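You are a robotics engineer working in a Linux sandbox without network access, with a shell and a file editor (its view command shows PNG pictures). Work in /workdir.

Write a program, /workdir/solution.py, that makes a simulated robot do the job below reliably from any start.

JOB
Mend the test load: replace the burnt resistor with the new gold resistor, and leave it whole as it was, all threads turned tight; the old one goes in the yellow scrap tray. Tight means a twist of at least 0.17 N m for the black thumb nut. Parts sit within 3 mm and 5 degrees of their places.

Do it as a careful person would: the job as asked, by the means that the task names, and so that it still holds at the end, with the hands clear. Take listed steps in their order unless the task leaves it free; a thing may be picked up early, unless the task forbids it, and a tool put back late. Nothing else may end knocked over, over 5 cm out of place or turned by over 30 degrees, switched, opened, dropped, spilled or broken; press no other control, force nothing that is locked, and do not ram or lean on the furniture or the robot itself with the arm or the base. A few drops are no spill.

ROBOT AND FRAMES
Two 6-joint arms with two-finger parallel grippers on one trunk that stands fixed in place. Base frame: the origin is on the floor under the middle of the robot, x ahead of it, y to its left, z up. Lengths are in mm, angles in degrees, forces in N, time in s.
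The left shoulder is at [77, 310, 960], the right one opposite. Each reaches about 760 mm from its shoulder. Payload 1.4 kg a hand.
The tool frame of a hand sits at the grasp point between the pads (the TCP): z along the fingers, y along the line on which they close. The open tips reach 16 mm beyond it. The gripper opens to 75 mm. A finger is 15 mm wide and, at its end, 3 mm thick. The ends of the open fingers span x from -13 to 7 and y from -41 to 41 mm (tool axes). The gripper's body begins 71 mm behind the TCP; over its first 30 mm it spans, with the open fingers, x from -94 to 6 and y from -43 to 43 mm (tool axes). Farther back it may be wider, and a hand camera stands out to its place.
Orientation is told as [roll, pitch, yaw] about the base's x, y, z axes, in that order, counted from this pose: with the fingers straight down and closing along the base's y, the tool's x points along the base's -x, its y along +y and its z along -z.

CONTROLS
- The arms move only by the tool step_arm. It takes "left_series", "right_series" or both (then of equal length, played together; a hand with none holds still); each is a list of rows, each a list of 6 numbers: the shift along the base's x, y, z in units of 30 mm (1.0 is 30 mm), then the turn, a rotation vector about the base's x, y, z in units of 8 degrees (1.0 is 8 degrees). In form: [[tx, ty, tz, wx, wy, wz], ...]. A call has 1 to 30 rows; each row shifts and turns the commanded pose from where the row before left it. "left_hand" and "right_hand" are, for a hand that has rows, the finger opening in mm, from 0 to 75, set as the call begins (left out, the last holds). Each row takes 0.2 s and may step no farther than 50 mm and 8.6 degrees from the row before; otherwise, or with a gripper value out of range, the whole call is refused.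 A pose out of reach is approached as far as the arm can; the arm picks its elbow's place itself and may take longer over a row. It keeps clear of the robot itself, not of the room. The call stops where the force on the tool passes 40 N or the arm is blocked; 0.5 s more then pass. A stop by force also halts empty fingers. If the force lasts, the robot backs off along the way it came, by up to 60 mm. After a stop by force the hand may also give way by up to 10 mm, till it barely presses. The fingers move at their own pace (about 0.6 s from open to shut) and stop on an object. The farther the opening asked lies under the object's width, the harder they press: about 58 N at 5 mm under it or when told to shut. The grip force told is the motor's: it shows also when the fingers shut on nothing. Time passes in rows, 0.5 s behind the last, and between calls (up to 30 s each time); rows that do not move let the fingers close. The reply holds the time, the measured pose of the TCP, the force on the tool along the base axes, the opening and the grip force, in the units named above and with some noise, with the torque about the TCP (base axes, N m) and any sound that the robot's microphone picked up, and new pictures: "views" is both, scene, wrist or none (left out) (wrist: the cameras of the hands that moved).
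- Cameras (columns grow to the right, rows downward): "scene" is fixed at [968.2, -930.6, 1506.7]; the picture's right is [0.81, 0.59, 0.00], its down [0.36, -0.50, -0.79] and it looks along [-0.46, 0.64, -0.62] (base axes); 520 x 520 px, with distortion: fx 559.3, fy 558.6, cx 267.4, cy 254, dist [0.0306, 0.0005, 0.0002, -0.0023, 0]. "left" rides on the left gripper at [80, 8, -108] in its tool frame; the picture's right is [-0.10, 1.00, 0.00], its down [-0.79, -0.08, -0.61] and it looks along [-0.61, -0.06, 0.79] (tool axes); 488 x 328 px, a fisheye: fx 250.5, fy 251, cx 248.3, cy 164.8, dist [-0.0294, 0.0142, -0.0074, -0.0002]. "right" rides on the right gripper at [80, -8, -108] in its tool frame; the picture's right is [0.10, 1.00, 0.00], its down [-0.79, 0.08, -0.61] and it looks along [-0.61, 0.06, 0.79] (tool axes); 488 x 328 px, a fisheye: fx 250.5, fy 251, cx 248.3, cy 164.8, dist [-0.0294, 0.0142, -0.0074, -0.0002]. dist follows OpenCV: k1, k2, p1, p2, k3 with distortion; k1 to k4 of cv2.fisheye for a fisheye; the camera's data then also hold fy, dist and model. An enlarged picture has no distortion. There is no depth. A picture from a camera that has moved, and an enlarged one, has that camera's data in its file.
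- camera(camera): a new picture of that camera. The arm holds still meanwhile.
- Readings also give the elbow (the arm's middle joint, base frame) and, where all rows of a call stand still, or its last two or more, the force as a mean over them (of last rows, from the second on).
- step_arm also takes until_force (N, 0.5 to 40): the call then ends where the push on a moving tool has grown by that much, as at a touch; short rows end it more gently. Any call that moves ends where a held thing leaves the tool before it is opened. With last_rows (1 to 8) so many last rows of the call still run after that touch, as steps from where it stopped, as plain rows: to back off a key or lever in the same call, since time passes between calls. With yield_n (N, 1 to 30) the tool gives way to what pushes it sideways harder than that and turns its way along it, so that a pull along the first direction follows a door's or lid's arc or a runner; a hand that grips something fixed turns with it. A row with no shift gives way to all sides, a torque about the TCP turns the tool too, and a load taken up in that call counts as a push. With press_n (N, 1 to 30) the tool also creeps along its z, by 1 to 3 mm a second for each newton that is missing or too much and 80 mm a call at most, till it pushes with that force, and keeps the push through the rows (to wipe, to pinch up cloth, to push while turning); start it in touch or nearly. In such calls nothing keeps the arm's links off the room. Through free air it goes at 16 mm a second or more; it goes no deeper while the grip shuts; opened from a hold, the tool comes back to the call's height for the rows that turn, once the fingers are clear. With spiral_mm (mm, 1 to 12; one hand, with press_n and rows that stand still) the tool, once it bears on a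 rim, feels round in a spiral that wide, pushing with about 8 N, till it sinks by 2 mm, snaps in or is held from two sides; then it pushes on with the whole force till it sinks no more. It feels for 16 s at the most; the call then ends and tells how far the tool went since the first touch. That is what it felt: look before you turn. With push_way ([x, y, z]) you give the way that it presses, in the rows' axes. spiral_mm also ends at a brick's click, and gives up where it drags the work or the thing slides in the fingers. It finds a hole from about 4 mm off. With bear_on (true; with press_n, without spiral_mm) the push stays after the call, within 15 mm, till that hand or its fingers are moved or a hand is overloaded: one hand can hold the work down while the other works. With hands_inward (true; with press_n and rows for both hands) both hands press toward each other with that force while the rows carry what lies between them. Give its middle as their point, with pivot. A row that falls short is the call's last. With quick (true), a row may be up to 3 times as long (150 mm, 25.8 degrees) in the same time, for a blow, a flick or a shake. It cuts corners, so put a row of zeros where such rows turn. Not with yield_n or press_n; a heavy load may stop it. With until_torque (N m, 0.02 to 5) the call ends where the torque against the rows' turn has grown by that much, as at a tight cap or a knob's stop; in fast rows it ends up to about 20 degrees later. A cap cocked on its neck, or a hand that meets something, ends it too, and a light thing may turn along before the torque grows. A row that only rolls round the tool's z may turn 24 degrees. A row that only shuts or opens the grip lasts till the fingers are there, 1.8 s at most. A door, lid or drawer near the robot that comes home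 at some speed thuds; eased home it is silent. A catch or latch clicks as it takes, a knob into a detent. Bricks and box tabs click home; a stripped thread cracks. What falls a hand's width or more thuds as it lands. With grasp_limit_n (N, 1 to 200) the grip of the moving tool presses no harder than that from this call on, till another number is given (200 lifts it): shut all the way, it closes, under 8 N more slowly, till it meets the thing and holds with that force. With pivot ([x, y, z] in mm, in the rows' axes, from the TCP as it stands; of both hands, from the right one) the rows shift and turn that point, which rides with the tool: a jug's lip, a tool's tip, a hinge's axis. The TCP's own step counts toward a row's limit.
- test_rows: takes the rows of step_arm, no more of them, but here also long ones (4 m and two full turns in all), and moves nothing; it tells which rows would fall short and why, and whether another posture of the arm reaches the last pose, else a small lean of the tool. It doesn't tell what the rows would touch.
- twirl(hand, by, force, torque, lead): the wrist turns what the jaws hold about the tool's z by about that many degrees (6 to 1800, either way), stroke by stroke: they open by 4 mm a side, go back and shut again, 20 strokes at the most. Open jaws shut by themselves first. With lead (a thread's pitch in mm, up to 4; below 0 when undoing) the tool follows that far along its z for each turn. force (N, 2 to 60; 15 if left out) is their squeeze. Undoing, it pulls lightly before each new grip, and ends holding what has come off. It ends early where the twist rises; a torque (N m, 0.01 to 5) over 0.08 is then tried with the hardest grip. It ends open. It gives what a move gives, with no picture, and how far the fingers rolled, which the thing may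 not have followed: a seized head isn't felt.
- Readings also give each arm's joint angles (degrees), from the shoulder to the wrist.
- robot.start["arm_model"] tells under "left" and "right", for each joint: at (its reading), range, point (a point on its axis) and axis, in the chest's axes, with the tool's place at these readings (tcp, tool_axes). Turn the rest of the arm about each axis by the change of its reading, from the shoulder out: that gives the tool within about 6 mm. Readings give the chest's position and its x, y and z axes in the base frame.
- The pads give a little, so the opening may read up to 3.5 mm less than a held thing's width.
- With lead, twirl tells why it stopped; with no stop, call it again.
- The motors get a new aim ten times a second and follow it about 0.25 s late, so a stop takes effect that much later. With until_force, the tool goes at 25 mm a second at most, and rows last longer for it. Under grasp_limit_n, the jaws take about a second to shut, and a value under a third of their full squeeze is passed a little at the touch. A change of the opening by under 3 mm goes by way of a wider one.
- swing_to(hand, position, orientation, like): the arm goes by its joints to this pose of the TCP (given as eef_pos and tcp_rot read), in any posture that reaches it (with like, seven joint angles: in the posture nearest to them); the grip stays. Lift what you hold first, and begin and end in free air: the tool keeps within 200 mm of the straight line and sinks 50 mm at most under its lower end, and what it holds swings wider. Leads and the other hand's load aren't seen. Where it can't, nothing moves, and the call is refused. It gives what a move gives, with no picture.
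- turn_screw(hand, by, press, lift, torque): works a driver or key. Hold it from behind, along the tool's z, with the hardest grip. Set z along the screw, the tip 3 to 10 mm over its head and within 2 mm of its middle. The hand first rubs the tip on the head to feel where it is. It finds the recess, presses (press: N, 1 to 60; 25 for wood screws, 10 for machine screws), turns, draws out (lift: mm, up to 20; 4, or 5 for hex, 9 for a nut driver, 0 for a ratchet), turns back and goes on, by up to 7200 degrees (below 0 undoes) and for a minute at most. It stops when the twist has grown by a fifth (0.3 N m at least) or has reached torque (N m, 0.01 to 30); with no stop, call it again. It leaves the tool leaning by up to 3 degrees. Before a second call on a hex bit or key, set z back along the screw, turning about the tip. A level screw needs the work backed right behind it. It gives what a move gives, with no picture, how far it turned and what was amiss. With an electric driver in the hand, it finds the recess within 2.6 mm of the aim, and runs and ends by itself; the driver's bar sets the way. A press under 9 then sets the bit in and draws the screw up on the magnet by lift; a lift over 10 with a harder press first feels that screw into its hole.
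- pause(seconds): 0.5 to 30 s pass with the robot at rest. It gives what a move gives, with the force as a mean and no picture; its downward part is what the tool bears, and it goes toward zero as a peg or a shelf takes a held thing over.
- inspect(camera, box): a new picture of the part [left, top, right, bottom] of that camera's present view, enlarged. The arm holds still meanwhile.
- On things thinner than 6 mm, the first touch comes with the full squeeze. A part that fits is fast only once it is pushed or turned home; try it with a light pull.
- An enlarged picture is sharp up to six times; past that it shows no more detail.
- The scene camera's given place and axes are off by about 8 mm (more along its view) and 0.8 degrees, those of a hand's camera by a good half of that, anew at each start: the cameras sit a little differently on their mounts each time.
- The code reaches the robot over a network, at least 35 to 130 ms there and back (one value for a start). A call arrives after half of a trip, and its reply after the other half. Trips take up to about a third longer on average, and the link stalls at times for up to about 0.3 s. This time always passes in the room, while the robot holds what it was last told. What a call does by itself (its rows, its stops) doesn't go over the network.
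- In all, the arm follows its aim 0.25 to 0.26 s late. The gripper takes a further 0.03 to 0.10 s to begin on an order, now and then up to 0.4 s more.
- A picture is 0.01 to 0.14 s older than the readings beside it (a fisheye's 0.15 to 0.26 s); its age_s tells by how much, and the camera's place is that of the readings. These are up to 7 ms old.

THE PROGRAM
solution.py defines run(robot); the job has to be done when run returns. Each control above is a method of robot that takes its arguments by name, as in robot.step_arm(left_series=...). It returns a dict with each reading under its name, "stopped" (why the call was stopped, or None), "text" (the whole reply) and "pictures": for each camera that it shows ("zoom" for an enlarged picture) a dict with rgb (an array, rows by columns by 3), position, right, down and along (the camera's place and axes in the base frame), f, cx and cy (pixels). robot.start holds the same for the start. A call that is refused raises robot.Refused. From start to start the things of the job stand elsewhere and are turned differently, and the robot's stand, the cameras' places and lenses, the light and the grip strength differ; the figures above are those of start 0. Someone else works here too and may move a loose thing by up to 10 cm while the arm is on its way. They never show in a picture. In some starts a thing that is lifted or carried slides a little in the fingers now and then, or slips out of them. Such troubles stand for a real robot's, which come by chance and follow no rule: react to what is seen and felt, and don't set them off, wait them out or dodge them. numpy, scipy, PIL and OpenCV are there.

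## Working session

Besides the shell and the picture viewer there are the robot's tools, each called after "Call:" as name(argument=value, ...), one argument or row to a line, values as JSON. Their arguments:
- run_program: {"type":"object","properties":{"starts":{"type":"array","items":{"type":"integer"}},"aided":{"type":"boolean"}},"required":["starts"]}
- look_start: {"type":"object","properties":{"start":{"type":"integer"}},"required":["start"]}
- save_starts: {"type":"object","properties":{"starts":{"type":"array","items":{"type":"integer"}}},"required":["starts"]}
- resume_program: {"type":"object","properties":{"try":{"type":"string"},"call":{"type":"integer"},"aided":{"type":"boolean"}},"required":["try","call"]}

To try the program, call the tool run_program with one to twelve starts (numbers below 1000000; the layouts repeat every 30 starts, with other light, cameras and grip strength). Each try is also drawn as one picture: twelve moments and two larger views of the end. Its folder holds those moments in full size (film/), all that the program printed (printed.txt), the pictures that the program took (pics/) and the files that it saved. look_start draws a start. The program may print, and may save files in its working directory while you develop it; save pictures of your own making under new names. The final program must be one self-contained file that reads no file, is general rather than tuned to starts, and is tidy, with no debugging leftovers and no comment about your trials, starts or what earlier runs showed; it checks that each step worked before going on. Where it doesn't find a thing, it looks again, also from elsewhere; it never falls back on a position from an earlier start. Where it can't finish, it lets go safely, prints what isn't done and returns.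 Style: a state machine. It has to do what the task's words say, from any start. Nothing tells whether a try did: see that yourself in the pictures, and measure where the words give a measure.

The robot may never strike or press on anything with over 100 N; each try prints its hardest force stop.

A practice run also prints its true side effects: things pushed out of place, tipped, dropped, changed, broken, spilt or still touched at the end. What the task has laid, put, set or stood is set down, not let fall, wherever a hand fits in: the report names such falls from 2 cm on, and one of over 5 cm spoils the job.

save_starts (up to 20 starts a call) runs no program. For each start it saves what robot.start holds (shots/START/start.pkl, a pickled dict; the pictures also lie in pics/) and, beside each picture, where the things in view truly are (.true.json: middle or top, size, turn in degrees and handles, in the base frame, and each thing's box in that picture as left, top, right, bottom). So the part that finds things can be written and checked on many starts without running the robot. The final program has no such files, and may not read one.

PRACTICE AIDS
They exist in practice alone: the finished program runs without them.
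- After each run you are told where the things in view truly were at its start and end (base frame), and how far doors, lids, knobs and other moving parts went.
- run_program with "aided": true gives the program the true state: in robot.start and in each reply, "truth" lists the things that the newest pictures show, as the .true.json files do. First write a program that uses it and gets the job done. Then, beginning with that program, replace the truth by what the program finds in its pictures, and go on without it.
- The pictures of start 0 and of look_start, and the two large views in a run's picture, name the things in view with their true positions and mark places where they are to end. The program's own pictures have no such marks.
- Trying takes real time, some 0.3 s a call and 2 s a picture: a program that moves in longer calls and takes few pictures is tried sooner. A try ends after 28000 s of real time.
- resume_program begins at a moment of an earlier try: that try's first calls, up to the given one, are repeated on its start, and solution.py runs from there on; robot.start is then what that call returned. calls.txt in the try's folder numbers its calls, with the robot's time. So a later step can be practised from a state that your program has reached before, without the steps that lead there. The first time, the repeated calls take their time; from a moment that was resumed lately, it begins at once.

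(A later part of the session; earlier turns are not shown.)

Call:
run_program(
  starts=[7,8,11,12,13,15,17,18,19,20,21,24],
  aided=true,
)

```text
start 7: the program ran to its end; ended at 48 s after 32 calls; force stops 0; side effects: none; picture: runs/017_start7/film.png
truly, at the start (base frame, mm): black heat sink middle [410.0, 0.0, 844.0], turned -90.0 degrees; red vented cover middle [410.0, 0.0, 864.0], turned -90.0 degrees; gold resistor middle [410.0, 42.0, 826.0], turned -90.0 degrees; gold resistor middle [354.0, 118.0, 818.0], turned -108.0 degrees; gold resistor middle [410.0, -42.0, 826.0], turned -90.0 degrees; black thumb nut middle [410.0, 72.0, 863.0], turned -90.0 degrees; black thumb nut middle [410.0, -72.0, 863.0], turned -90.0 degrees; burnt resistor middle [410.0, 0.0, 826.0], turned -90.0 degrees; scrap tray top [456.0, -155.0, 812.0], turned 99.0 degrees; test load case middle [410.0, 0.0, 835.0], turned -90.0 degrees; teal kit board middle [400.0, 0.0, 806.0], turned -90.0 degrees; yellow scrap tray middle [456.0, -155.0, 821.0], turned 99.0 degrees; coin cell marked B middle [553.0, 264.0, 802.0], turned 30.0 degrees; coin cell marked A middle [565.0, 300.0, 802.0], turned 30.0 degrees; coin cell marked C middle [565.0, 228.0, 802.0], turned 30.0 degrees; coin cell tester middle [590.0, 420.0, 811.0], turned -90.0 degrees
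truly, at the end (base frame, mm): black heat sink middle [410.0, 0.0, 844.0], turned -90.0 degrees; red vented cover middle [410.0, 0.0, 864.0], turned -90.0 degrees; gold resistor middle [410.0, 42.0, 826.0], turned -90.0 degrees; gold resistor middle [354.0, 118.0, 818.0], turned -108.0 degrees; gold resistor middle [410.0, -42.0, 826.0], turned -90.0 degrees; black thumb nut middle [410.0, 72.0, 863.0], turned -90.0 degrees; black thumb nut middle [410.0, -72.0, 863.0], turned -90.0 degrees; burnt resistor middle [410.0, 0.0, 826.0], turned -90.0 degrees; test load case middle [410.0, 0.0, 835.0], turned -90.0 degrees; teal kit board middle [400.0, 0.0, 806.0], turned -90.0 degrees; coin cell marked C middle [565.0, 228.0, 802.0], turned 30.0 degrees; coin cell marked B middle [553.0, 264.0, 802.0], turned 30.0 degrees; yellow scrap tray middle [456.0, -155.0, 821.0], turned 99.0 degrees; test load leaflet middle [395.0, -560.0, 933.0], turned -90.0 degrees; coin cell marked A middle [565.0, 300.0, 802.0], turned 30.0 degrees; flux pen middle [526.0, -386.0, 806.0], turned -88.0 degrees

start 8: the program ran to its end; ended at 137 s after 82 calls; force stops 0; side effects: none; picture: runs/017_start8/film.png
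truly, at the start (base frame, mm): black heat sink middle [410.0, 150.0, 844.0], turned -90.0 degrees; red vented cover middle [410.0, 150.0, 864.0], turned -90.0 degrees; gold resistor middle [292.0, 111.0, 809.0], turned 177.0 degrees; black thumb nut middle [410.0, 222.0, 863.0], turned -90.0 degrees; black thumb nut middle [410.0, 78.0, 863.0], turned -90.0 degrees; scrap tray top [410.0, -25.0, 812.0], turned -90.0 degrees; test load leaflet middle [388.0, -417.0, 933.0], turned -89.0 degrees; test load case middle [410.0, 150.0, 835.0], turned -90.0 degrees; teal kit board middle [400.0, 150.0, 806.0], turned -90.0 degrees; yellow scrap tray middle [410.0, -25.0, 821.0], turned -90.0 degrees; flux pen middle [526.0, -235.0, 806.0], turned -88.0 degrees
truly, at the end (base frame, mm): black heat sink middle [410.0, 150.0, 844.0], turned -90.0 degrees; red vented cover middle [410.0, 150.0, 864.0], turned -90.0 degrees; gold resistor middle [410.0, 192.0, 826.0], turned -90.0 degrees; gold resistor middle [350.0, 361.0, 818.0], turned -30.0 degrees; gold resistor middle [410.0, 108.0, 826.0], turned -90.0 degrees; black thumb nut middle [410.0, 222.0, 863.0], turned -90.0 degrees; black thumb nut middle [410.0, 78.0, 863.0], turned -90.0 degrees; scrap tray top [410.0, -25.0, 812.0], turned -90.0 degrees; test load leaflet middle [388.0, -417.0, 933.0], turned -89.0 degrees; test load case middle [410.0, 150.0, 835.0], turned -90.0 degrees; teal kit board middle [400.0, 150.0, 806.0], turned -90.0 degrees; coin cell marked B middle [553.0, 414.0, 802.0], turned 30.0 degrees; coin cell marked C middle [565.0, 378.0, 802.0], turned 30.0 degrees; coin cell marked A middle [565.0, 450.0, 802.0], turned 30.0 degrees; coin cell tester middle [590.0, 570.0, 811.0], turned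 -90.0 degrees; bronze pocket drive middle [670.0, 440.0, 804.0], turned -78.0 degrees
truly, parts that move: tester contact arm turns from -40 (shut) to 0 (open) degrees: -40 at the start, -40 to -40 on the way, -40 at the end
Could not find the new resistor and lay it face up: the fingers met something

start 11: the program ran to its end; ended at 49 s after 29 calls; force stops 0; side effects: none; picture: runs/017_start11/film.png
truly, at the start (base frame, mm): black heat sink middle [410.0, 0.0, 844.0], turned -90.0 degrees; red vented cover middle [410.0, 0.0, 864.0], turned -90.0 degrees; gold resistor middle [410.0, 42.0, 826.0], turned -90.0 degrees; gold resistor middle [476.0, 167.0, 818.0], turned 16.0 degrees; gold resistor middle [410.0, -42.0, 826.0], turned -90.0 degrees; black thumb nut middle [410.0, 72.0, 863.0], turned -90.0 degrees; black thumb nut middle [410.0, -72.0, 863.0], turned -90.0 degrees; burnt resistor middle [410.0, 0.0, 826.0], turned -90.0 degrees; scrap tray top [410.0, -175.0, 812.0], turned -90.0 degrees; yellow scrap tray middle [410.0, -175.0, 821.0], turned -90.0 degrees; test load case middle [410.0, 0.0, 835.0], turned -90.0 degrees; teal kit board middle [400.0, 0.0, 806.0], turned -90.0 degrees; coin cell marked B middle [553.0, 264.0, 802.0], turned 30.0 degrees; coin cell marked A middle [565.0, 300.0, 802.0], turned 30.0 degrees; coin cell marked C middle [565.0, 228.0, 802.0], turned 30.0 degrees; coin cell tester middle [590.0, 420.0, 811.0], turned -90.0 degrees
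truly, at the end (base frame, mm): red vented cover middle [410.0, 0.0, 864.0], turned -90.0 degrees; gold resistor middle [410.0, 42.0, 826.0], turned -90.0 degrees; gold resistor middle [476.0, 167.0, 818.0], turned 16.0 degrees; gold resistor middle [410.0, -42.0, 826.0], turned -90.0 degrees; black thumb nut middle [410.0, 72.0, 863.0], turned -90.0 degrees; black thumb nut middle [410.0, -72.0, 863.0], turned -90.0 degrees; burnt resistor middle [410.0, 0.0, 826.0], turned -90.0 degrees; scrap tray top [410.0, -175.0, 812.0], turned -90.0 degrees; test load case middle [410.0, 0.0, 835.0], turned -90.0 degrees; coin cell marked C middle [565.0, 228.0, 802.0], turned 30.0 degrees; teal kit board middle [400.0, 0.0, 806.0], turned -90.0 degrees; coin cell marked B middle [553.0, 264.0, 802.0], turned 30.0 degrees; coin cell marked A middle [565.0, 300.0, 802.0], turned 30.0 degrees; mini USB plug middle [696.0, 74.0, 811.0], turned -178.0 degrees; yellow scrap tray middle [410.0, -175.0, 821.0], turned -90.0 degrees; bronze pocket drive middle [670.0, 290.0, 804.0], turned -78.0 degrees
truly, parts that move: power source slide switch slides from 0 (shut) to 3 (open) mm: 0 at the start, 0 to 0 on the way, 0 at the end

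start 12: the program ran to its end; ended at 48 s after 29 calls; force stops 0; side effects: none; picture: runs/017_start12/film.png
truly, at the start (base frame, mm): black heat sink middle [410.0, 100.0, 844.0], turned -90.0 degrees; red vented cover middle [410.0, 100.0, 864.0], turned -90.0 degrees; gold resistor middle [410.0, 142.0, 826.0], turned -90.0 degrees; gold resistor middle [382.0, 269.0, 818.0], turned -105.0 degrees; black thumb nut middle [410.0, 172.0, 863.0], turned -90.0 degrees; black thumb nut middle [410.0, 28.0, 863.0], turned -90.0 degrees; burnt resistor middle [410.0, 100.0, 826.0], turned -90.0 degrees; scrap tray top [410.0, -75.0, 812.0], turned -90.0 degrees; test load case middle [410.0, 100.0, 835.0], turned -90.0 degrees; teal kit board middle [400.0, 100.0, 806.0], turned -90.0 degrees; yellow scrap tray middle [410.0, -75.0, 821.0], turned -90.0 degrees; coin cell marked C middle [565.0, 328.0, 802.0], turned 30.0 degrees; coin cell marked B middle [553.0, 364.0, 802.0], turned 30.0 degrees; flux pen middle [526.0, -286.0, 806.0], turned -88.0 degrees; flux brush middle [581.0, -154.0, 806.0], turned -10.0 degrees; coin cell marked A middle [565.0, 400.0, 802.0], turned 30.0 degrees
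truly, at the end (base frame, mm): black heat sink middle [410.0, 100.0, 844.0], turned -90.0 degrees; red vented cover middle [410.0, 100.0, 864.0], turned -90.0 degrees; gold resistor middle [410.0, 142.0, 826.0], turned -90.0 degrees; gold resistor middle [382.0, 269.0, 818.0], turned -105.0 degrees; black thumb nut middle [410.0, 172.0, 863.0], turned -90.0 degrees; black thumb nut middle [410.0, 28.0, 863.0], turned -90.0 degrees; burnt resistor middle [410.0, 100.0, 826.0], turned -90.0 degrees; scrap tray top [410.0, -75.0, 812.0], turned -90.0 degrees; test load case middle [410.0, 100.0, 835.0], turned -90.0 degrees; teal kit board middle [400.0, 100.0, 806.0], turned -90.0 degrees; coin cell marked C middle [565.0, 328.0, 802.0], turned 30.0 degrees; coin cell marked B middle [553.0, 364.0, 802.0], turned 30.0 degrees; test load leaflet middle [397.0, -489.0, 933.0], turned -91.0 degrees; coin cell marked A middle [565.0, 400.0, 802.0], turned 30.0 degrees; yellow scrap tray middle [410.0, -75.0, 821.0], turned -90.0 degrees; flux pen middle [526.0, -286.0, 806.0], turned -88.0 degrees

start 13: the program ran to its end; ended at 46 s after 29 calls; force stops 0; side effects: none; picture: runs/017_start13/film.png
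truly, at the start (base frame, mm): black heat sink middle [460.0, 50.0, 844.0], turned -90.0 degrees; red vented cover middle [460.0, 50.0, 864.0], turned -90.0 degrees; gold resistor middle [460.0, 92.0, 826.0], turned -90.0 degrees; gold resistor middle [480.0, 242.0, 818.0], turned -38.0 degrees; gold resistor middle [460.0, 8.0, 826.0], turned -90.0 degrees; black thumb nut middle [460.0, 122.0, 863.0], turned -90.0 degrees; black thumb nut middle [460.0, -22.0, 863.0], turned -90.0 degrees; burnt resistor middle [460.0, 50.0, 826.0], turned -90.0 degrees; scrap tray top [469.0, -121.0, 812.0], turned -112.0 degrees; test load case middle [460.0, 50.0, 835.0], turned -90.0 degrees; teal kit board middle [450.0, 50.0, 806.0], turned -90.0 degrees; yellow scrap tray middle [469.0, -121.0, 821.0], turned -112.0 degrees; coin cell marked C middle [615.0, 278.0, 802.0], turned 30.0 degrees; coin cell marked B middle [603.0, 314.0, 802.0], turned 30.0 degrees; coin cell marked A middle [615.0, 350.0, 802.0], turned 30.0 degrees; test load leaflet middle [440.0, -474.0, 933.0], turned -94.0 degrees
truly, at the end (base frame, mm): black heat sink middle [460.0, 50.0, 844.0], turned -90.0 degrees; red vented cover middle [460.0, 50.0, 864.0], turned -90.0 degrees; gold resistor middle [460.0, 92.0, 826.0], turned -90.0 degrees; gold resistor middle [480.0, 242.0, 818.0], turned -38.0 degrees; gold resistor middle [460.0, 8.0, 826.0], turned -90.0 degrees; black thumb nut middle [460.0, 122.0, 863.0], turned -90.0 degrees; black thumb nut middle [460.0, -22.0, 863.0], turned -90.0 degrees; burnt resistor middle [460.0, 50.0, 826.0], turned -90.0 degrees; scrap tray top [469.0, -121.0, 812.0], turned -112.0 degrees; test load case middle [460.0, 50.0, 835.0], turned -90.0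 degrees; teal kit board middle [450.0, 50.0, 806.0], turned -90.0 degrees; coin cell marked C middle [615.0, 278.0, 802.0], turned 30.0 degrees; coin cell marked A middle [615.0, 350.0, 802.0], turned 30.0 degrees; test load leaflet middle [440.0, -474.0, 933.0], turned -94.0 degrees; bronze pocket drive middle [720.0, 340.0, 804.0], turned -78.0 degrees; mini USB plug middle [746.0, 124.0, 811.0], turned -178.0 degrees

start 15: the program ran to its end; ended at 45 s after 29 calls; force stops 0; side effects: none; picture: runs/017_start15/film.png
truly, at the start (base frame, mm): black heat sink middle [410.0, 0.0, 844.0], turned -90.0 degrees; red vented cover middle [410.0, 0.0, 864.0], turned -90.0 degrees; gold resistor middle [410.0, 42.0, 826.0], turned -90.0 degrees; gold resistor middle [439.0, 143.0, 818.0], turned -179.0 degrees; black thumb nut middle [410.0, 72.0, 863.0], turned -90.0 degrees; black thumb nut middle [410.0, -72.0, 863.0], turned -90.0 degrees; scrap tray top [410.0, -175.0, 812.0], turned -90.0 degrees; yellow scrap tray middle [410.0, -175.0, 821.0], turned -90.0 degrees; test load case middle [410.0, 0.0, 835.0], turned -90.0 degrees; teal kit board middle [400.0, 0.0, 806.0], turned -90.0 degrees; flux brush middle [581.0, -254.0, 806.0], turned -10.0 degrees; flux pen middle [526.0, -386.0, 806.0], turned -88.0 degrees; coin cell marked C middle [565.0, 228.0, 802.0], turned 30.0 degrees; coin cell marked B middle [553.0, 264.0, 802.0], turned 30.0 degrees; coin cell marked A middle [565.0, 300.0, 802.0], turned 30.0 degrees; test load leaflet middle [388.0, -571.0, 933.0], turned -89.0 degrees
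truly, at the end (base frame, mm): black heat sink middle [410.0, 0.0, 844.0], turned -90.0 degrees; red vented cover middle [410.0, 0.0, 864.0], turned -90.0 degrees; gold resistor middle [410.0, 42.0, 826.0], turned -90.0 degrees; gold resistor middle [439.0, 143.0, 818.0], turned -179.0 degrees; gold resistor middle [410.0, -42.0, 826.0], turned -90.0 degrees; black thumb nut middle [410.0, 72.0, 863.0], turned -90.0 degrees; black thumb nut middle [410.0, -72.0, 863.0], turned -90.0 degrees; burnt resistor middle [410.0, 0.0, 826.0], turned -90.0 degrees; scrap tray top [410.0, -175.0, 812.0], turned -90.0 degrees; test load case middle [410.0, 0.0, 835.0], turned -90.0 degrees; teal kit board middle [400.0, 0.0, 806.0], turned -90.0 degrees; coin cell marked C middle [565.0, 228.0, 802.0], turned 30.0 degrees; coin cell marked B middle [553.0, 264.0, 802.0], turned 30.0 degrees; coin cell marked A middle [565.0, 300.0, 802.0], turned 30.0 degrees; yellow scrap tray middle [410.0, -175.0, 821.0], turned -90.0 degrees; mini USB plug middle [696.0, 74.0, 811.0], turned -178.0 degrees

start 17: the program ran to its end; ended at 47 s after 32 calls; force stops 0; side effects: none; picture: runs/017_start17/film.png
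truly, at the start (base frame, mm): black heat sink middle [410.0, 0.0, 844.0], turned -90.0 degrees; red vented cover middle [410.0, 0.0, 864.0], turned -90.0 degrees; gold resistor middle [322.0, 103.0, 818.0], turned -145.0 degrees; black thumb nut middle [410.0, 72.0, 863.0], turned -90.0 degrees; black thumb nut middle [410.0, -72.0, 863.0], turned -90.0 degrees; scrap tray top [410.0, -175.0, 812.0], turned -90.0 degrees; yellow scrap tray middle [410.0, -175.0, 821.0], turned -90.0 degrees; test load case middle [410.0, 0.0, 835.0], turned -90.0 degrees; teal kit board middle [400.0, 0.0, 806.0], turned -90.0 degrees; flux brush middle [581.0, -254.0, 806.0], turned -10.0 degrees; flux pen middle [526.0, -386.0, 806.0], turned -88.0 degrees; coin cell marked C middle [565.0, 228.0, 802.0], turned 30.0 degrees; coin cell marked B middle [553.0, 264.0, 802.0], turned 30.0 degrees; coin cell marked A middle [565.0, 300.0, 802.0], turned 30.0 degrees; alcohol dispenser middle [690.0, -235.0, 842.0], turned -90.0 degrees; blue heat mat middle [600.0, -385.0, 801.0], turned -90.0 degrees
truly, at the end (base frame, mm): black heat sink middle [410.0, 0.0, 844.0], turned -90.0 degrees; red vented cover middle [410.0, 0.0, 864.0], turned -90.0 degrees; gold resistor middle [410.0, 42.0, 826.0], turned -90.0 degrees; gold resistor middle [322.0, 103.0, 818.0], turned -145.0 degrees; gold resistor middle [410.0, -42.0, 826.0], turned -90.0 degrees; black thumb nut middle [410.0, 72.0, 863.0], turned -90.0 degrees; black thumb nut middle [410.0, -72.0, 863.0], turned -90.0 degrees; burnt resistor middle [410.0, 0.0, 826.0], turned -90.0 degrees; scrap tray top [410.0, -175.0, 812.0], turned -90.0 degrees; test load case middle [410.0, 0.0, 835.0], turned -90.0 degrees;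 teal kit board middle [400.0, 0.0, 806.0], turned -90.0 degrees; yellow scrap tray middle [410.0, -175.0, 821.0], turned -90.0 degrees; test load leaflet middle [401.0, -560.0, 933.0], turned -90.0 degrees; coin cell marked C middle [565.0, 228.0, 802.0], turned 30.0 degrees; coin cell marked B middle [553.0, 264.0, 802.0], turned 30.0 degrees; coin cell marked A middle [565.0, 300.0, 802.0], turned 30.0 degrees
truly, parts that move: power source slide switch slides from 0 (shut) to 3 (open) mm: 0 at the start, 0 to 0 on the way, 0 at the end

start 18: the program ran to its end; ended at 140 s after 77 calls; force stops 0; side effects: none; picture: runs/017_start18/film.png
truly, at the start (base frame, mm): black heat sink middle [510.0, 100.0, 844.0], turned -90.0 degrees; red vented cover middle [510.0, 100.0, 864.0], turned -90.0 degrees; gold resistor middle [510.0, 142.0, 826.0], turned -90.0 degrees; gold resistor middle [513.0, 357.0, 809.0], turned 142.0 degrees; black thumb nut middle [510.0, 172.0, 863.0], turned -90.0 degrees; black thumb nut middle [510.0, 28.0, 863.0], turned -90.0 degrees; burnt resistor middle [510.0, 100.0, 826.0], turned -90.0 degrees; scrap tray top [510.0, -75.0, 812.0], turned -90.0 degrees; yellow scrap tray middle [510.0, -75.0, 821.0], turned -90.0 degrees; test load case middle [510.0, 100.0, 835.0], turned -90.0 degrees; teal kit board middle [500.0, 100.0, 806.0], turned -90.0 degrees
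truly, at the end (base frame, mm): black heat sink middle [510.0, 100.0, 844.0], turned -90.0 degrees; red vented cover middle [510.0, 100.0, 864.0], turned -90.0 degrees; gold resistor middle [510.0, 142.0, 826.0], turned -90.0 degrees; gold resistor middle [482.0, 286.0, 818.0], turned 30.0 degrees; gold resistor middle [510.0, 58.0, 826.0], turned -90.0 degrees; black thumb nut middle [510.0, 172.0, 863.0], turned -90.0 degrees; black thumb nut middle [510.0, 28.0, 863.0], turned -90.0 degrees; burnt resistor middle [510.0, 100.0, 826.0], turned -90.0 degrees; scrap tray top [510.0, -75.0, 812.0], turned -90.0 degrees; test load case middle [510.0, 100.0, 835.0], turned -90.0 degrees; teal kit board middle [500.0, 100.0, 806.0], turned -90.0 degrees; coin cell marked B middle [653.0, 364.0, 802.0], turned 30.0 degrees; coin cell marked C middle [665.0, 328.0, 802.0], turned 30.0 degrees; coin cell marked A middle [665.0, 400.0, 802.0], turned 30.0 degrees; test load leaflet middle [499.0, -483.0, 933.0], turned -90.0 degrees; coin cell tester middle [690.0, 520.0, 811.0], turned -90.0 degrees
truly, parts that move: tester contact arm turns from -40 (shut) to 0 (open) degrees: -40 at the start, -40 to -40 on the way, -40 at the end
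Could not find the new resistor and lay it face up: the new resistor does not show where it should be

start 19: the program ran to its end; ended at 47 s after 29 calls; force stops 0; side effects: none; picture: runs/017_start19/film.png
truly, at the start (base frame, mm): black heat sink middle [460.0, 50.0, 844.0], turned -90.0 degrees; red vented cover middle [460.0, 50.0, 864.0], turned -90.0 degrees; gold resistor middle [460.0, 92.0, 826.0], turned -90.0 degrees; gold resistor middle [485.0, 264.0, 818.0], turned 19.0 degrees; black thumb nut middle [460.0, 122.0, 863.0], turned -90.0 degrees; black thumb nut middle [460.0, -22.0, 863.0], turned -90.0 degrees; burnt resistor middle [460.0, 50.0, 826.0], turned -90.0 degrees; scrap tray top [460.0, -125.0, 812.0], turned -90.0 degrees; test load case middle [460.0, 50.0, 835.0], turned -90.0 degrees; teal kit board middle [450.0, 50.0, 806.0], turned -90.0 degrees; yellow scrap tray middle [460.0, -125.0, 821.0], turned -90.0 degrees; coin cell marked C middle [615.0, 278.0, 802.0], turned 30.0 degrees; coin cell marked B middle [603.0, 314.0, 802.0], turned 30.0 degrees; coin cell marked A middle [615.0, 350.0, 802.0], turned 30.0 degrees; flux pen middle [576.0, -336.0, 806.0], turned -88.0 degrees
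truly, at the end (base frame, mm): black heat sink middle [460.0, 50.0, 844.0], turned -90.0 degrees; red vented cover middle [460.0, 50.0, 864.0], turned -90.0 degrees; gold resistor middle [460.0, 92.0, 826.0], turned -90.0 degrees; gold resistor middle [485.0, 264.0, 818.0], turned 19.0 degrees; gold resistor middle [460.0, 8.0, 826.0], turned -90.0 degrees; black thumb nut middle [460.0, 122.0, 863.0], turned -90.0 degrees; black thumb nut middle [460.0, -22.0, 863.0], turned -90.0 degrees; burnt resistor middle [460.0, 50.0, 826.0], turned -90.0 degrees; scrap tray top [460.0, -125.0, 812.0], turned -90.0 degrees; coin cell marked C middle [615.0, 278.0, 802.0], turned 30.0 degrees; coin cell marked B middle [603.0, 314.0, 802.0], turned 30.0 degrees; test load case middle [460.0, 50.0, 835.0], turned -90.0 degrees; coin cell marked A middle [615.0, 350.0, 802.0], turned 30.0 degrees; teal kit board middle [450.0, 50.0, 806.0], turned -90.0 degrees; bronze pocket drive middle [720.0, 340.0, 804.0], turned -78.0 degrees; coin cell tester middle [640.0, 470.0, 811.0], turned -90.0 degrees
truly, parts that move: tester contact arm turns from -40 (shut) to 0 (open) degrees: -40 at the start, -40 to -40 on the way, -40 at the end

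start 20: the program ran to its end; ended at 46 s after 31 calls; force stops 0; side effects: none; picture: runs/017_start20/film.png
truly, at the start (base frame, mm): black heat sink middle [510.0, 100.0, 844.0], turned -90.0 degrees; red vented cover middle [510.0, 100.0, 864.0], turned -90.0 degrees; gold resistor middle [510.0, 142.0, 826.0], turned -90.0 degrees; gold resistor middle [417.0, 220.0, 818.0], turned 37.0 degrees; gold resistor middle [510.0, 58.0, 826.0], turned -90.0 degrees; black thumb nut middle [510.0, 172.0, 863.0], turned -90.0 degrees; black thumb nut middle [510.0, 28.0, 863.0], turned -90.0 degrees; burnt resistor middle [510.0, 100.0, 826.0], turned -90.0 degrees; scrap tray top [510.0, -75.0, 812.0], turned -90.0 degrees; test load leaflet middle [487.0, -433.0, 933.0], turned -88.0 degrees; yellow scrap tray middle [510.0, -75.0, 821.0], turned -90.0 degrees; test load case middle [510.0, 100.0, 835.0], turned -90.0 degrees; teal kit board middle [500.0, 100.0, 806.0], turned -90.0 degrees; flux pen middle [626.0, -285.0, 806.0], turned -88.0 degrees; blue heat mat middle [700.0, -285.0, 801.0], turned -90.0 degrees; blue repair board middle [705.0, -285.0, 804.0], turned -90.0 degrees
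truly, at the end (base frame, mm): black heat sink middle [510.0, 100.0, 844.0], turned -90.0 degrees; red vented cover middle [510.0, 100.0, 864.0], turned -90.0 degrees; gold resistor middle [510.0, 142.0, 826.0], turned -90.0 degrees; gold resistor middle [417.0, 220.0, 818.0], turned 37.0 degrees; gold resistor middle [510.0, 58.0, 826.0], turned -90.0 degrees; black thumb nut middle [510.0, 172.0, 863.0], turned -90.0 degrees; black thumb nut middle [510.0, 28.0, 863.0], turned -90.0 degrees; burnt resistor middle [510.0, 100.0, 826.0], turned -90.0 degrees; scrap tray top [510.0, -75.0, 812.0], turned -90.0 degrees; test load case middle [510.0, 100.0, 835.0], turned -90.0 degrees; teal kit board middle [500.0, 100.0, 806.0], turned -90.0 degrees; test load leaflet middle [487.0, -433.0, 933.0], turned -88.0 degrees; yellow scrap tray middle [510.0, -75.0, 821.0], turned -90.0 degrees; flux pen middle [626.0, -285.0, 806.0], turned -88.0 degrees; coin cell marked C middle [665.0, 328.0, 802.0], turned 30.0 degrees; coin cell marked B middle [653.0, 364.0, 802.0], turned 30.0 degrees

start 21: the program ran to its end; ended at 47 s after 28 calls; force stops 0; side effects: none; picture: runs/017_start21/film.png
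truly, at the start (base frame, mm): black heat sink middle [360.0, 100.0, 844.0], turned -90.0 degrees; red vented cover middle [360.0, 100.0, 864.0], turned -90.0 degrees; gold resistor middle [360.0, 142.0, 826.0], turned -90.0 degrees; gold resistor middle [314.0, 310.0, 818.0], turned -13.0 degrees; gold resistor middle [360.0, 58.0, 826.0], turned -90.0 degrees; black thumb nut middle [360.0, 172.0, 863.0], turned -90.0 degrees; black thumb nut middle [360.0, 28.0, 863.0], turned -90.0 degrees; burnt resistor middle [360.0, 100.0, 826.0], turned -90.0 degrees; scrap tray top [360.0, -75.0, 812.0], turned -90.0 degrees; flux pen middle [476.0, -285.0, 806.0], turned -88.0 degrees; blue heat mat middle [550.0, -285.0, 801.0], turned -90.0 degrees; blue repair board middle [555.0, -285.0, 804.0], turned -90.0 degrees; flux brush middle [531.0, -153.0, 806.0], turned -10.0 degrees; clogged fume filter middle [680.0, -272.0, 882.0], turned -90.0 degrees; soldering iron cord middle [608.0, -453.0, 807.0]; fume fan middle [700.0, -272.0, 869.0], turned -90.0 degrees
truly, at the end (base frame, mm): black heat sink middle [360.0, 100.0, 844.0], turned -90.0 degrees; red vented cover middle [360.0, 100.0, 864.0], turned -90.0 degrees; gold resistor middle [360.0, 142.0, 826.0], turned -90.0 degrees; gold resistor middle [314.0, 310.0, 818.0], turned -13.0 degrees; gold resistor middle [360.0, 58.0, 826.0], turned -90.0 degrees; black thumb nut middle [360.0, 172.0, 863.0], turned -90.0 degrees; black thumb nut middle [360.0, 28.0, 863.0], turned -90.0 degrees; burnt resistor middle [360.0, 100.0, 826.0], turned -90.0 degrees; scrap tray top [360.0, -75.0, 812.0], turned -90.0 degrees; flux pen middle [476.0, -285.0, 806.0], turned -88.0 degrees; blue heat mat middle [550.0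, -285.0, 801.0], turned -90.0 degrees; blue repair board middle [555.0, -285.0, 804.0], turned -90.0 degrees; flux brush middle [531.0, -153.0, 806.0], turned -10.0 degrees; clogged fume filter middle [680.0, -272.0, 882.0], turned -90.0 degrees; soldering iron cord middle [608.0, -453.0, 807.0]; fume fan middle [700.0, -272.0, 869.0], turned -90.0 degrees

start 24: the program ran to its end; ended at 45 s after 29 calls; force stops 0; side effects: none; picture: runs/017_start24/film.png
truly, at the start (base frame, mm): black heat sink middle [460.0, 0.0, 844.0], turned -90.0 degrees; red vented cover middle [460.0, 0.0, 864.0], turned -90.0 degrees; gold resistor middle [460.0, 42.0, 826.0], turned -90.0 degrees; gold resistor middle [480.0, 297.0, 810.0], turned -91.0 degrees; gold resistor middle [460.0, -42.0, 826.0], turned -90.0 degrees; black thumb nut middle [460.0, 72.0, 863.0], turned -90.0 degrees; black thumb nut middle [460.0, -72.0, 863.0], turned -90.0 degrees; burnt resistor middle [460.0, 0.0, 826.0], turned -90.0 degrees; scrap tray top [460.0, -175.0, 812.0], turned -90.0 degrees; yellow scrap tray middle [460.0, -175.0, 821.0], turned -90.0 degrees; test load case middle [460.0, 0.0, 835.0], turned -90.0 degrees; teal kit board middle [450.0, 0.0, 806.0], turned -90.0 degrees; coin cell marked B middle [603.0, 264.0, 802.0], turned 30.0 degrees; coin cell marked A middle [615.0, 300.0, 802.0], turned 30.0 degrees; coin cell marked C middle [615.0, 228.0, 802.0], turned 30.0 degrees; test load leaflet middle [450.0, -514.0, 933.0], turned -89.0 degrees
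truly, at the end (base frame, mm): red vented cover middle [460.0, 0.0, 864.0], turned -90.0 degrees; gold resistor middle [460.0, 42.0, 826.0], turned -90.0 degrees; gold resistor middle [480.0, 297.0, 810.0], turned -91.0 degrees; gold resistor middle [460.0, -42.0, 826.0], turned -90.0 degrees; black thumb nut middle [460.0, 72.0, 863.0], turned -90.0 degrees; black thumb nut middle [460.0, -72.0, 863.0], turned -90.0 degrees; burnt resistor middle [460.0, 0.0, 826.0], turned -90.0 degrees; scrap tray top [460.0, -175.0, 812.0], turned -90.0 degrees; coin cell marked B middle [603.0, 264.0, 802.0], turned 30.0 degrees; coin cell marked A middle [615.0, 300.0, 802.0], turned 30.0 degrees; coin cell marked C middle [615.0, 228.0, 802.0], turned 30.0 degrees; coin cell tester middle [640.0, 420.0, 811.0], turned -90.0 degrees; tester contact arm middle [650.0, 444.0, 834.0], turned to -40.0 degrees (shut -40.0, open 0.0); test load case middle [460.0, 0.0, 835.0], turned -90.0 degrees; teal kit board middle [450.0, 0.0, 806.0], turned -90.0 degrees; bronze pocket drive middle [720.0, 290.0, 804.0], turned -78.0 degrees
truly, parts that move: tester contact arm turns from -40 (shut) to 0 (open) degrees: -40 at the start, -40 to -40 on the way, -40 at the end
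```

```bash
cd /workdir; wc -l src/*.py dev/*; ls runs | tail -30
```

```text
    90 src/a_geom.py
   129 src/b_shapes.py
    54 src/c_parts.py
   163 src/d_view.py
   146 src/e_chain.py
   209 src/f_arm.py
   631 src/g_bench.py
    89 src/h_swing.py
   470 src/i_job.py
    39 dev/an10.py
    14 dev/an11.py
    33 dev/an12.py
    17 dev/an13.py
    53 dev/an14.py
     6 dev/an15.py
    27 dev/an16.py
    19 dev/an17.py
    29 dev/an18.py
    12 dev/an19.py
    19 dev/an2.py
    18 dev/an20.py
    10 dev/an21.py
    22 dev/an22.py
    10 dev/an23.py
     5 dev/an24.py
     8 dev/an25.py
    17 dev/an26.py
    19 dev/an27.py
    16 dev/an30.py
    20 dev/an31.py
    20 dev/an32.py
    11 dev/an33.py
    21 dev/an34.py
    12 dev/an35.py
    15 dev/an36.py
    14 dev/an37.py
    16 dev/an38.py
    26 dev/an39.py
    23 dev/an40.py
    23 dev/an41.py
    17 dev/an42.py
    31 dev/an43.py
    15 dev/an44.py
    14 dev/an45.py
     8 dev/an46.py
    12 dev/an47.py
    17 dev/an48.py
    11 dev/an49.py
    36 dev/an6.py
    41 dev/an7.py
    54 dev/an8.py
    35 dev/an9.py
   119 dev/dbg.py
    30 dev/drops.py
    19 dev/e1.py
    26 dev/e2.py
    29 dev/e3.py
    17 dev/e4.py
    28 dev/e5.py
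    24 dev/e6.py
     6 dev/ed.py
     4 dev/extra.py
     4 dev/extra_drops.py
    39 dev/lib.py
     2 dev/mall.sh
     3 dev/md.sh
    37 dev/mdrop.py
     2 dev/mk.sh
   163 dev/mock.py
    15 dev/mont.py
    35 dev/pf.py
    17 dev/plot.py
   122 dev/s1.py
     6 dev/sh.py
     2 dev/sl.sh
     3 dev/st.sh
    10 dev/tw.py
    90 dev/vlib.py
    11 dev/vs.py
    35 dev/xlib.py
  3764 total
015_start24
015_start25
015_start4
015_start7
015_start8
015_start9
016_start0
016_start10
016_start14
016_start16
016_start18
016_start2
016_start22
016_start28
016_start29
016_start3
016_start5
016_start6
017_start11
017_start12
017_start13
017_start15
017_start17
017_start18
017_start19
017_start20
017_start21
017_start24
017_start7
017_start8
```

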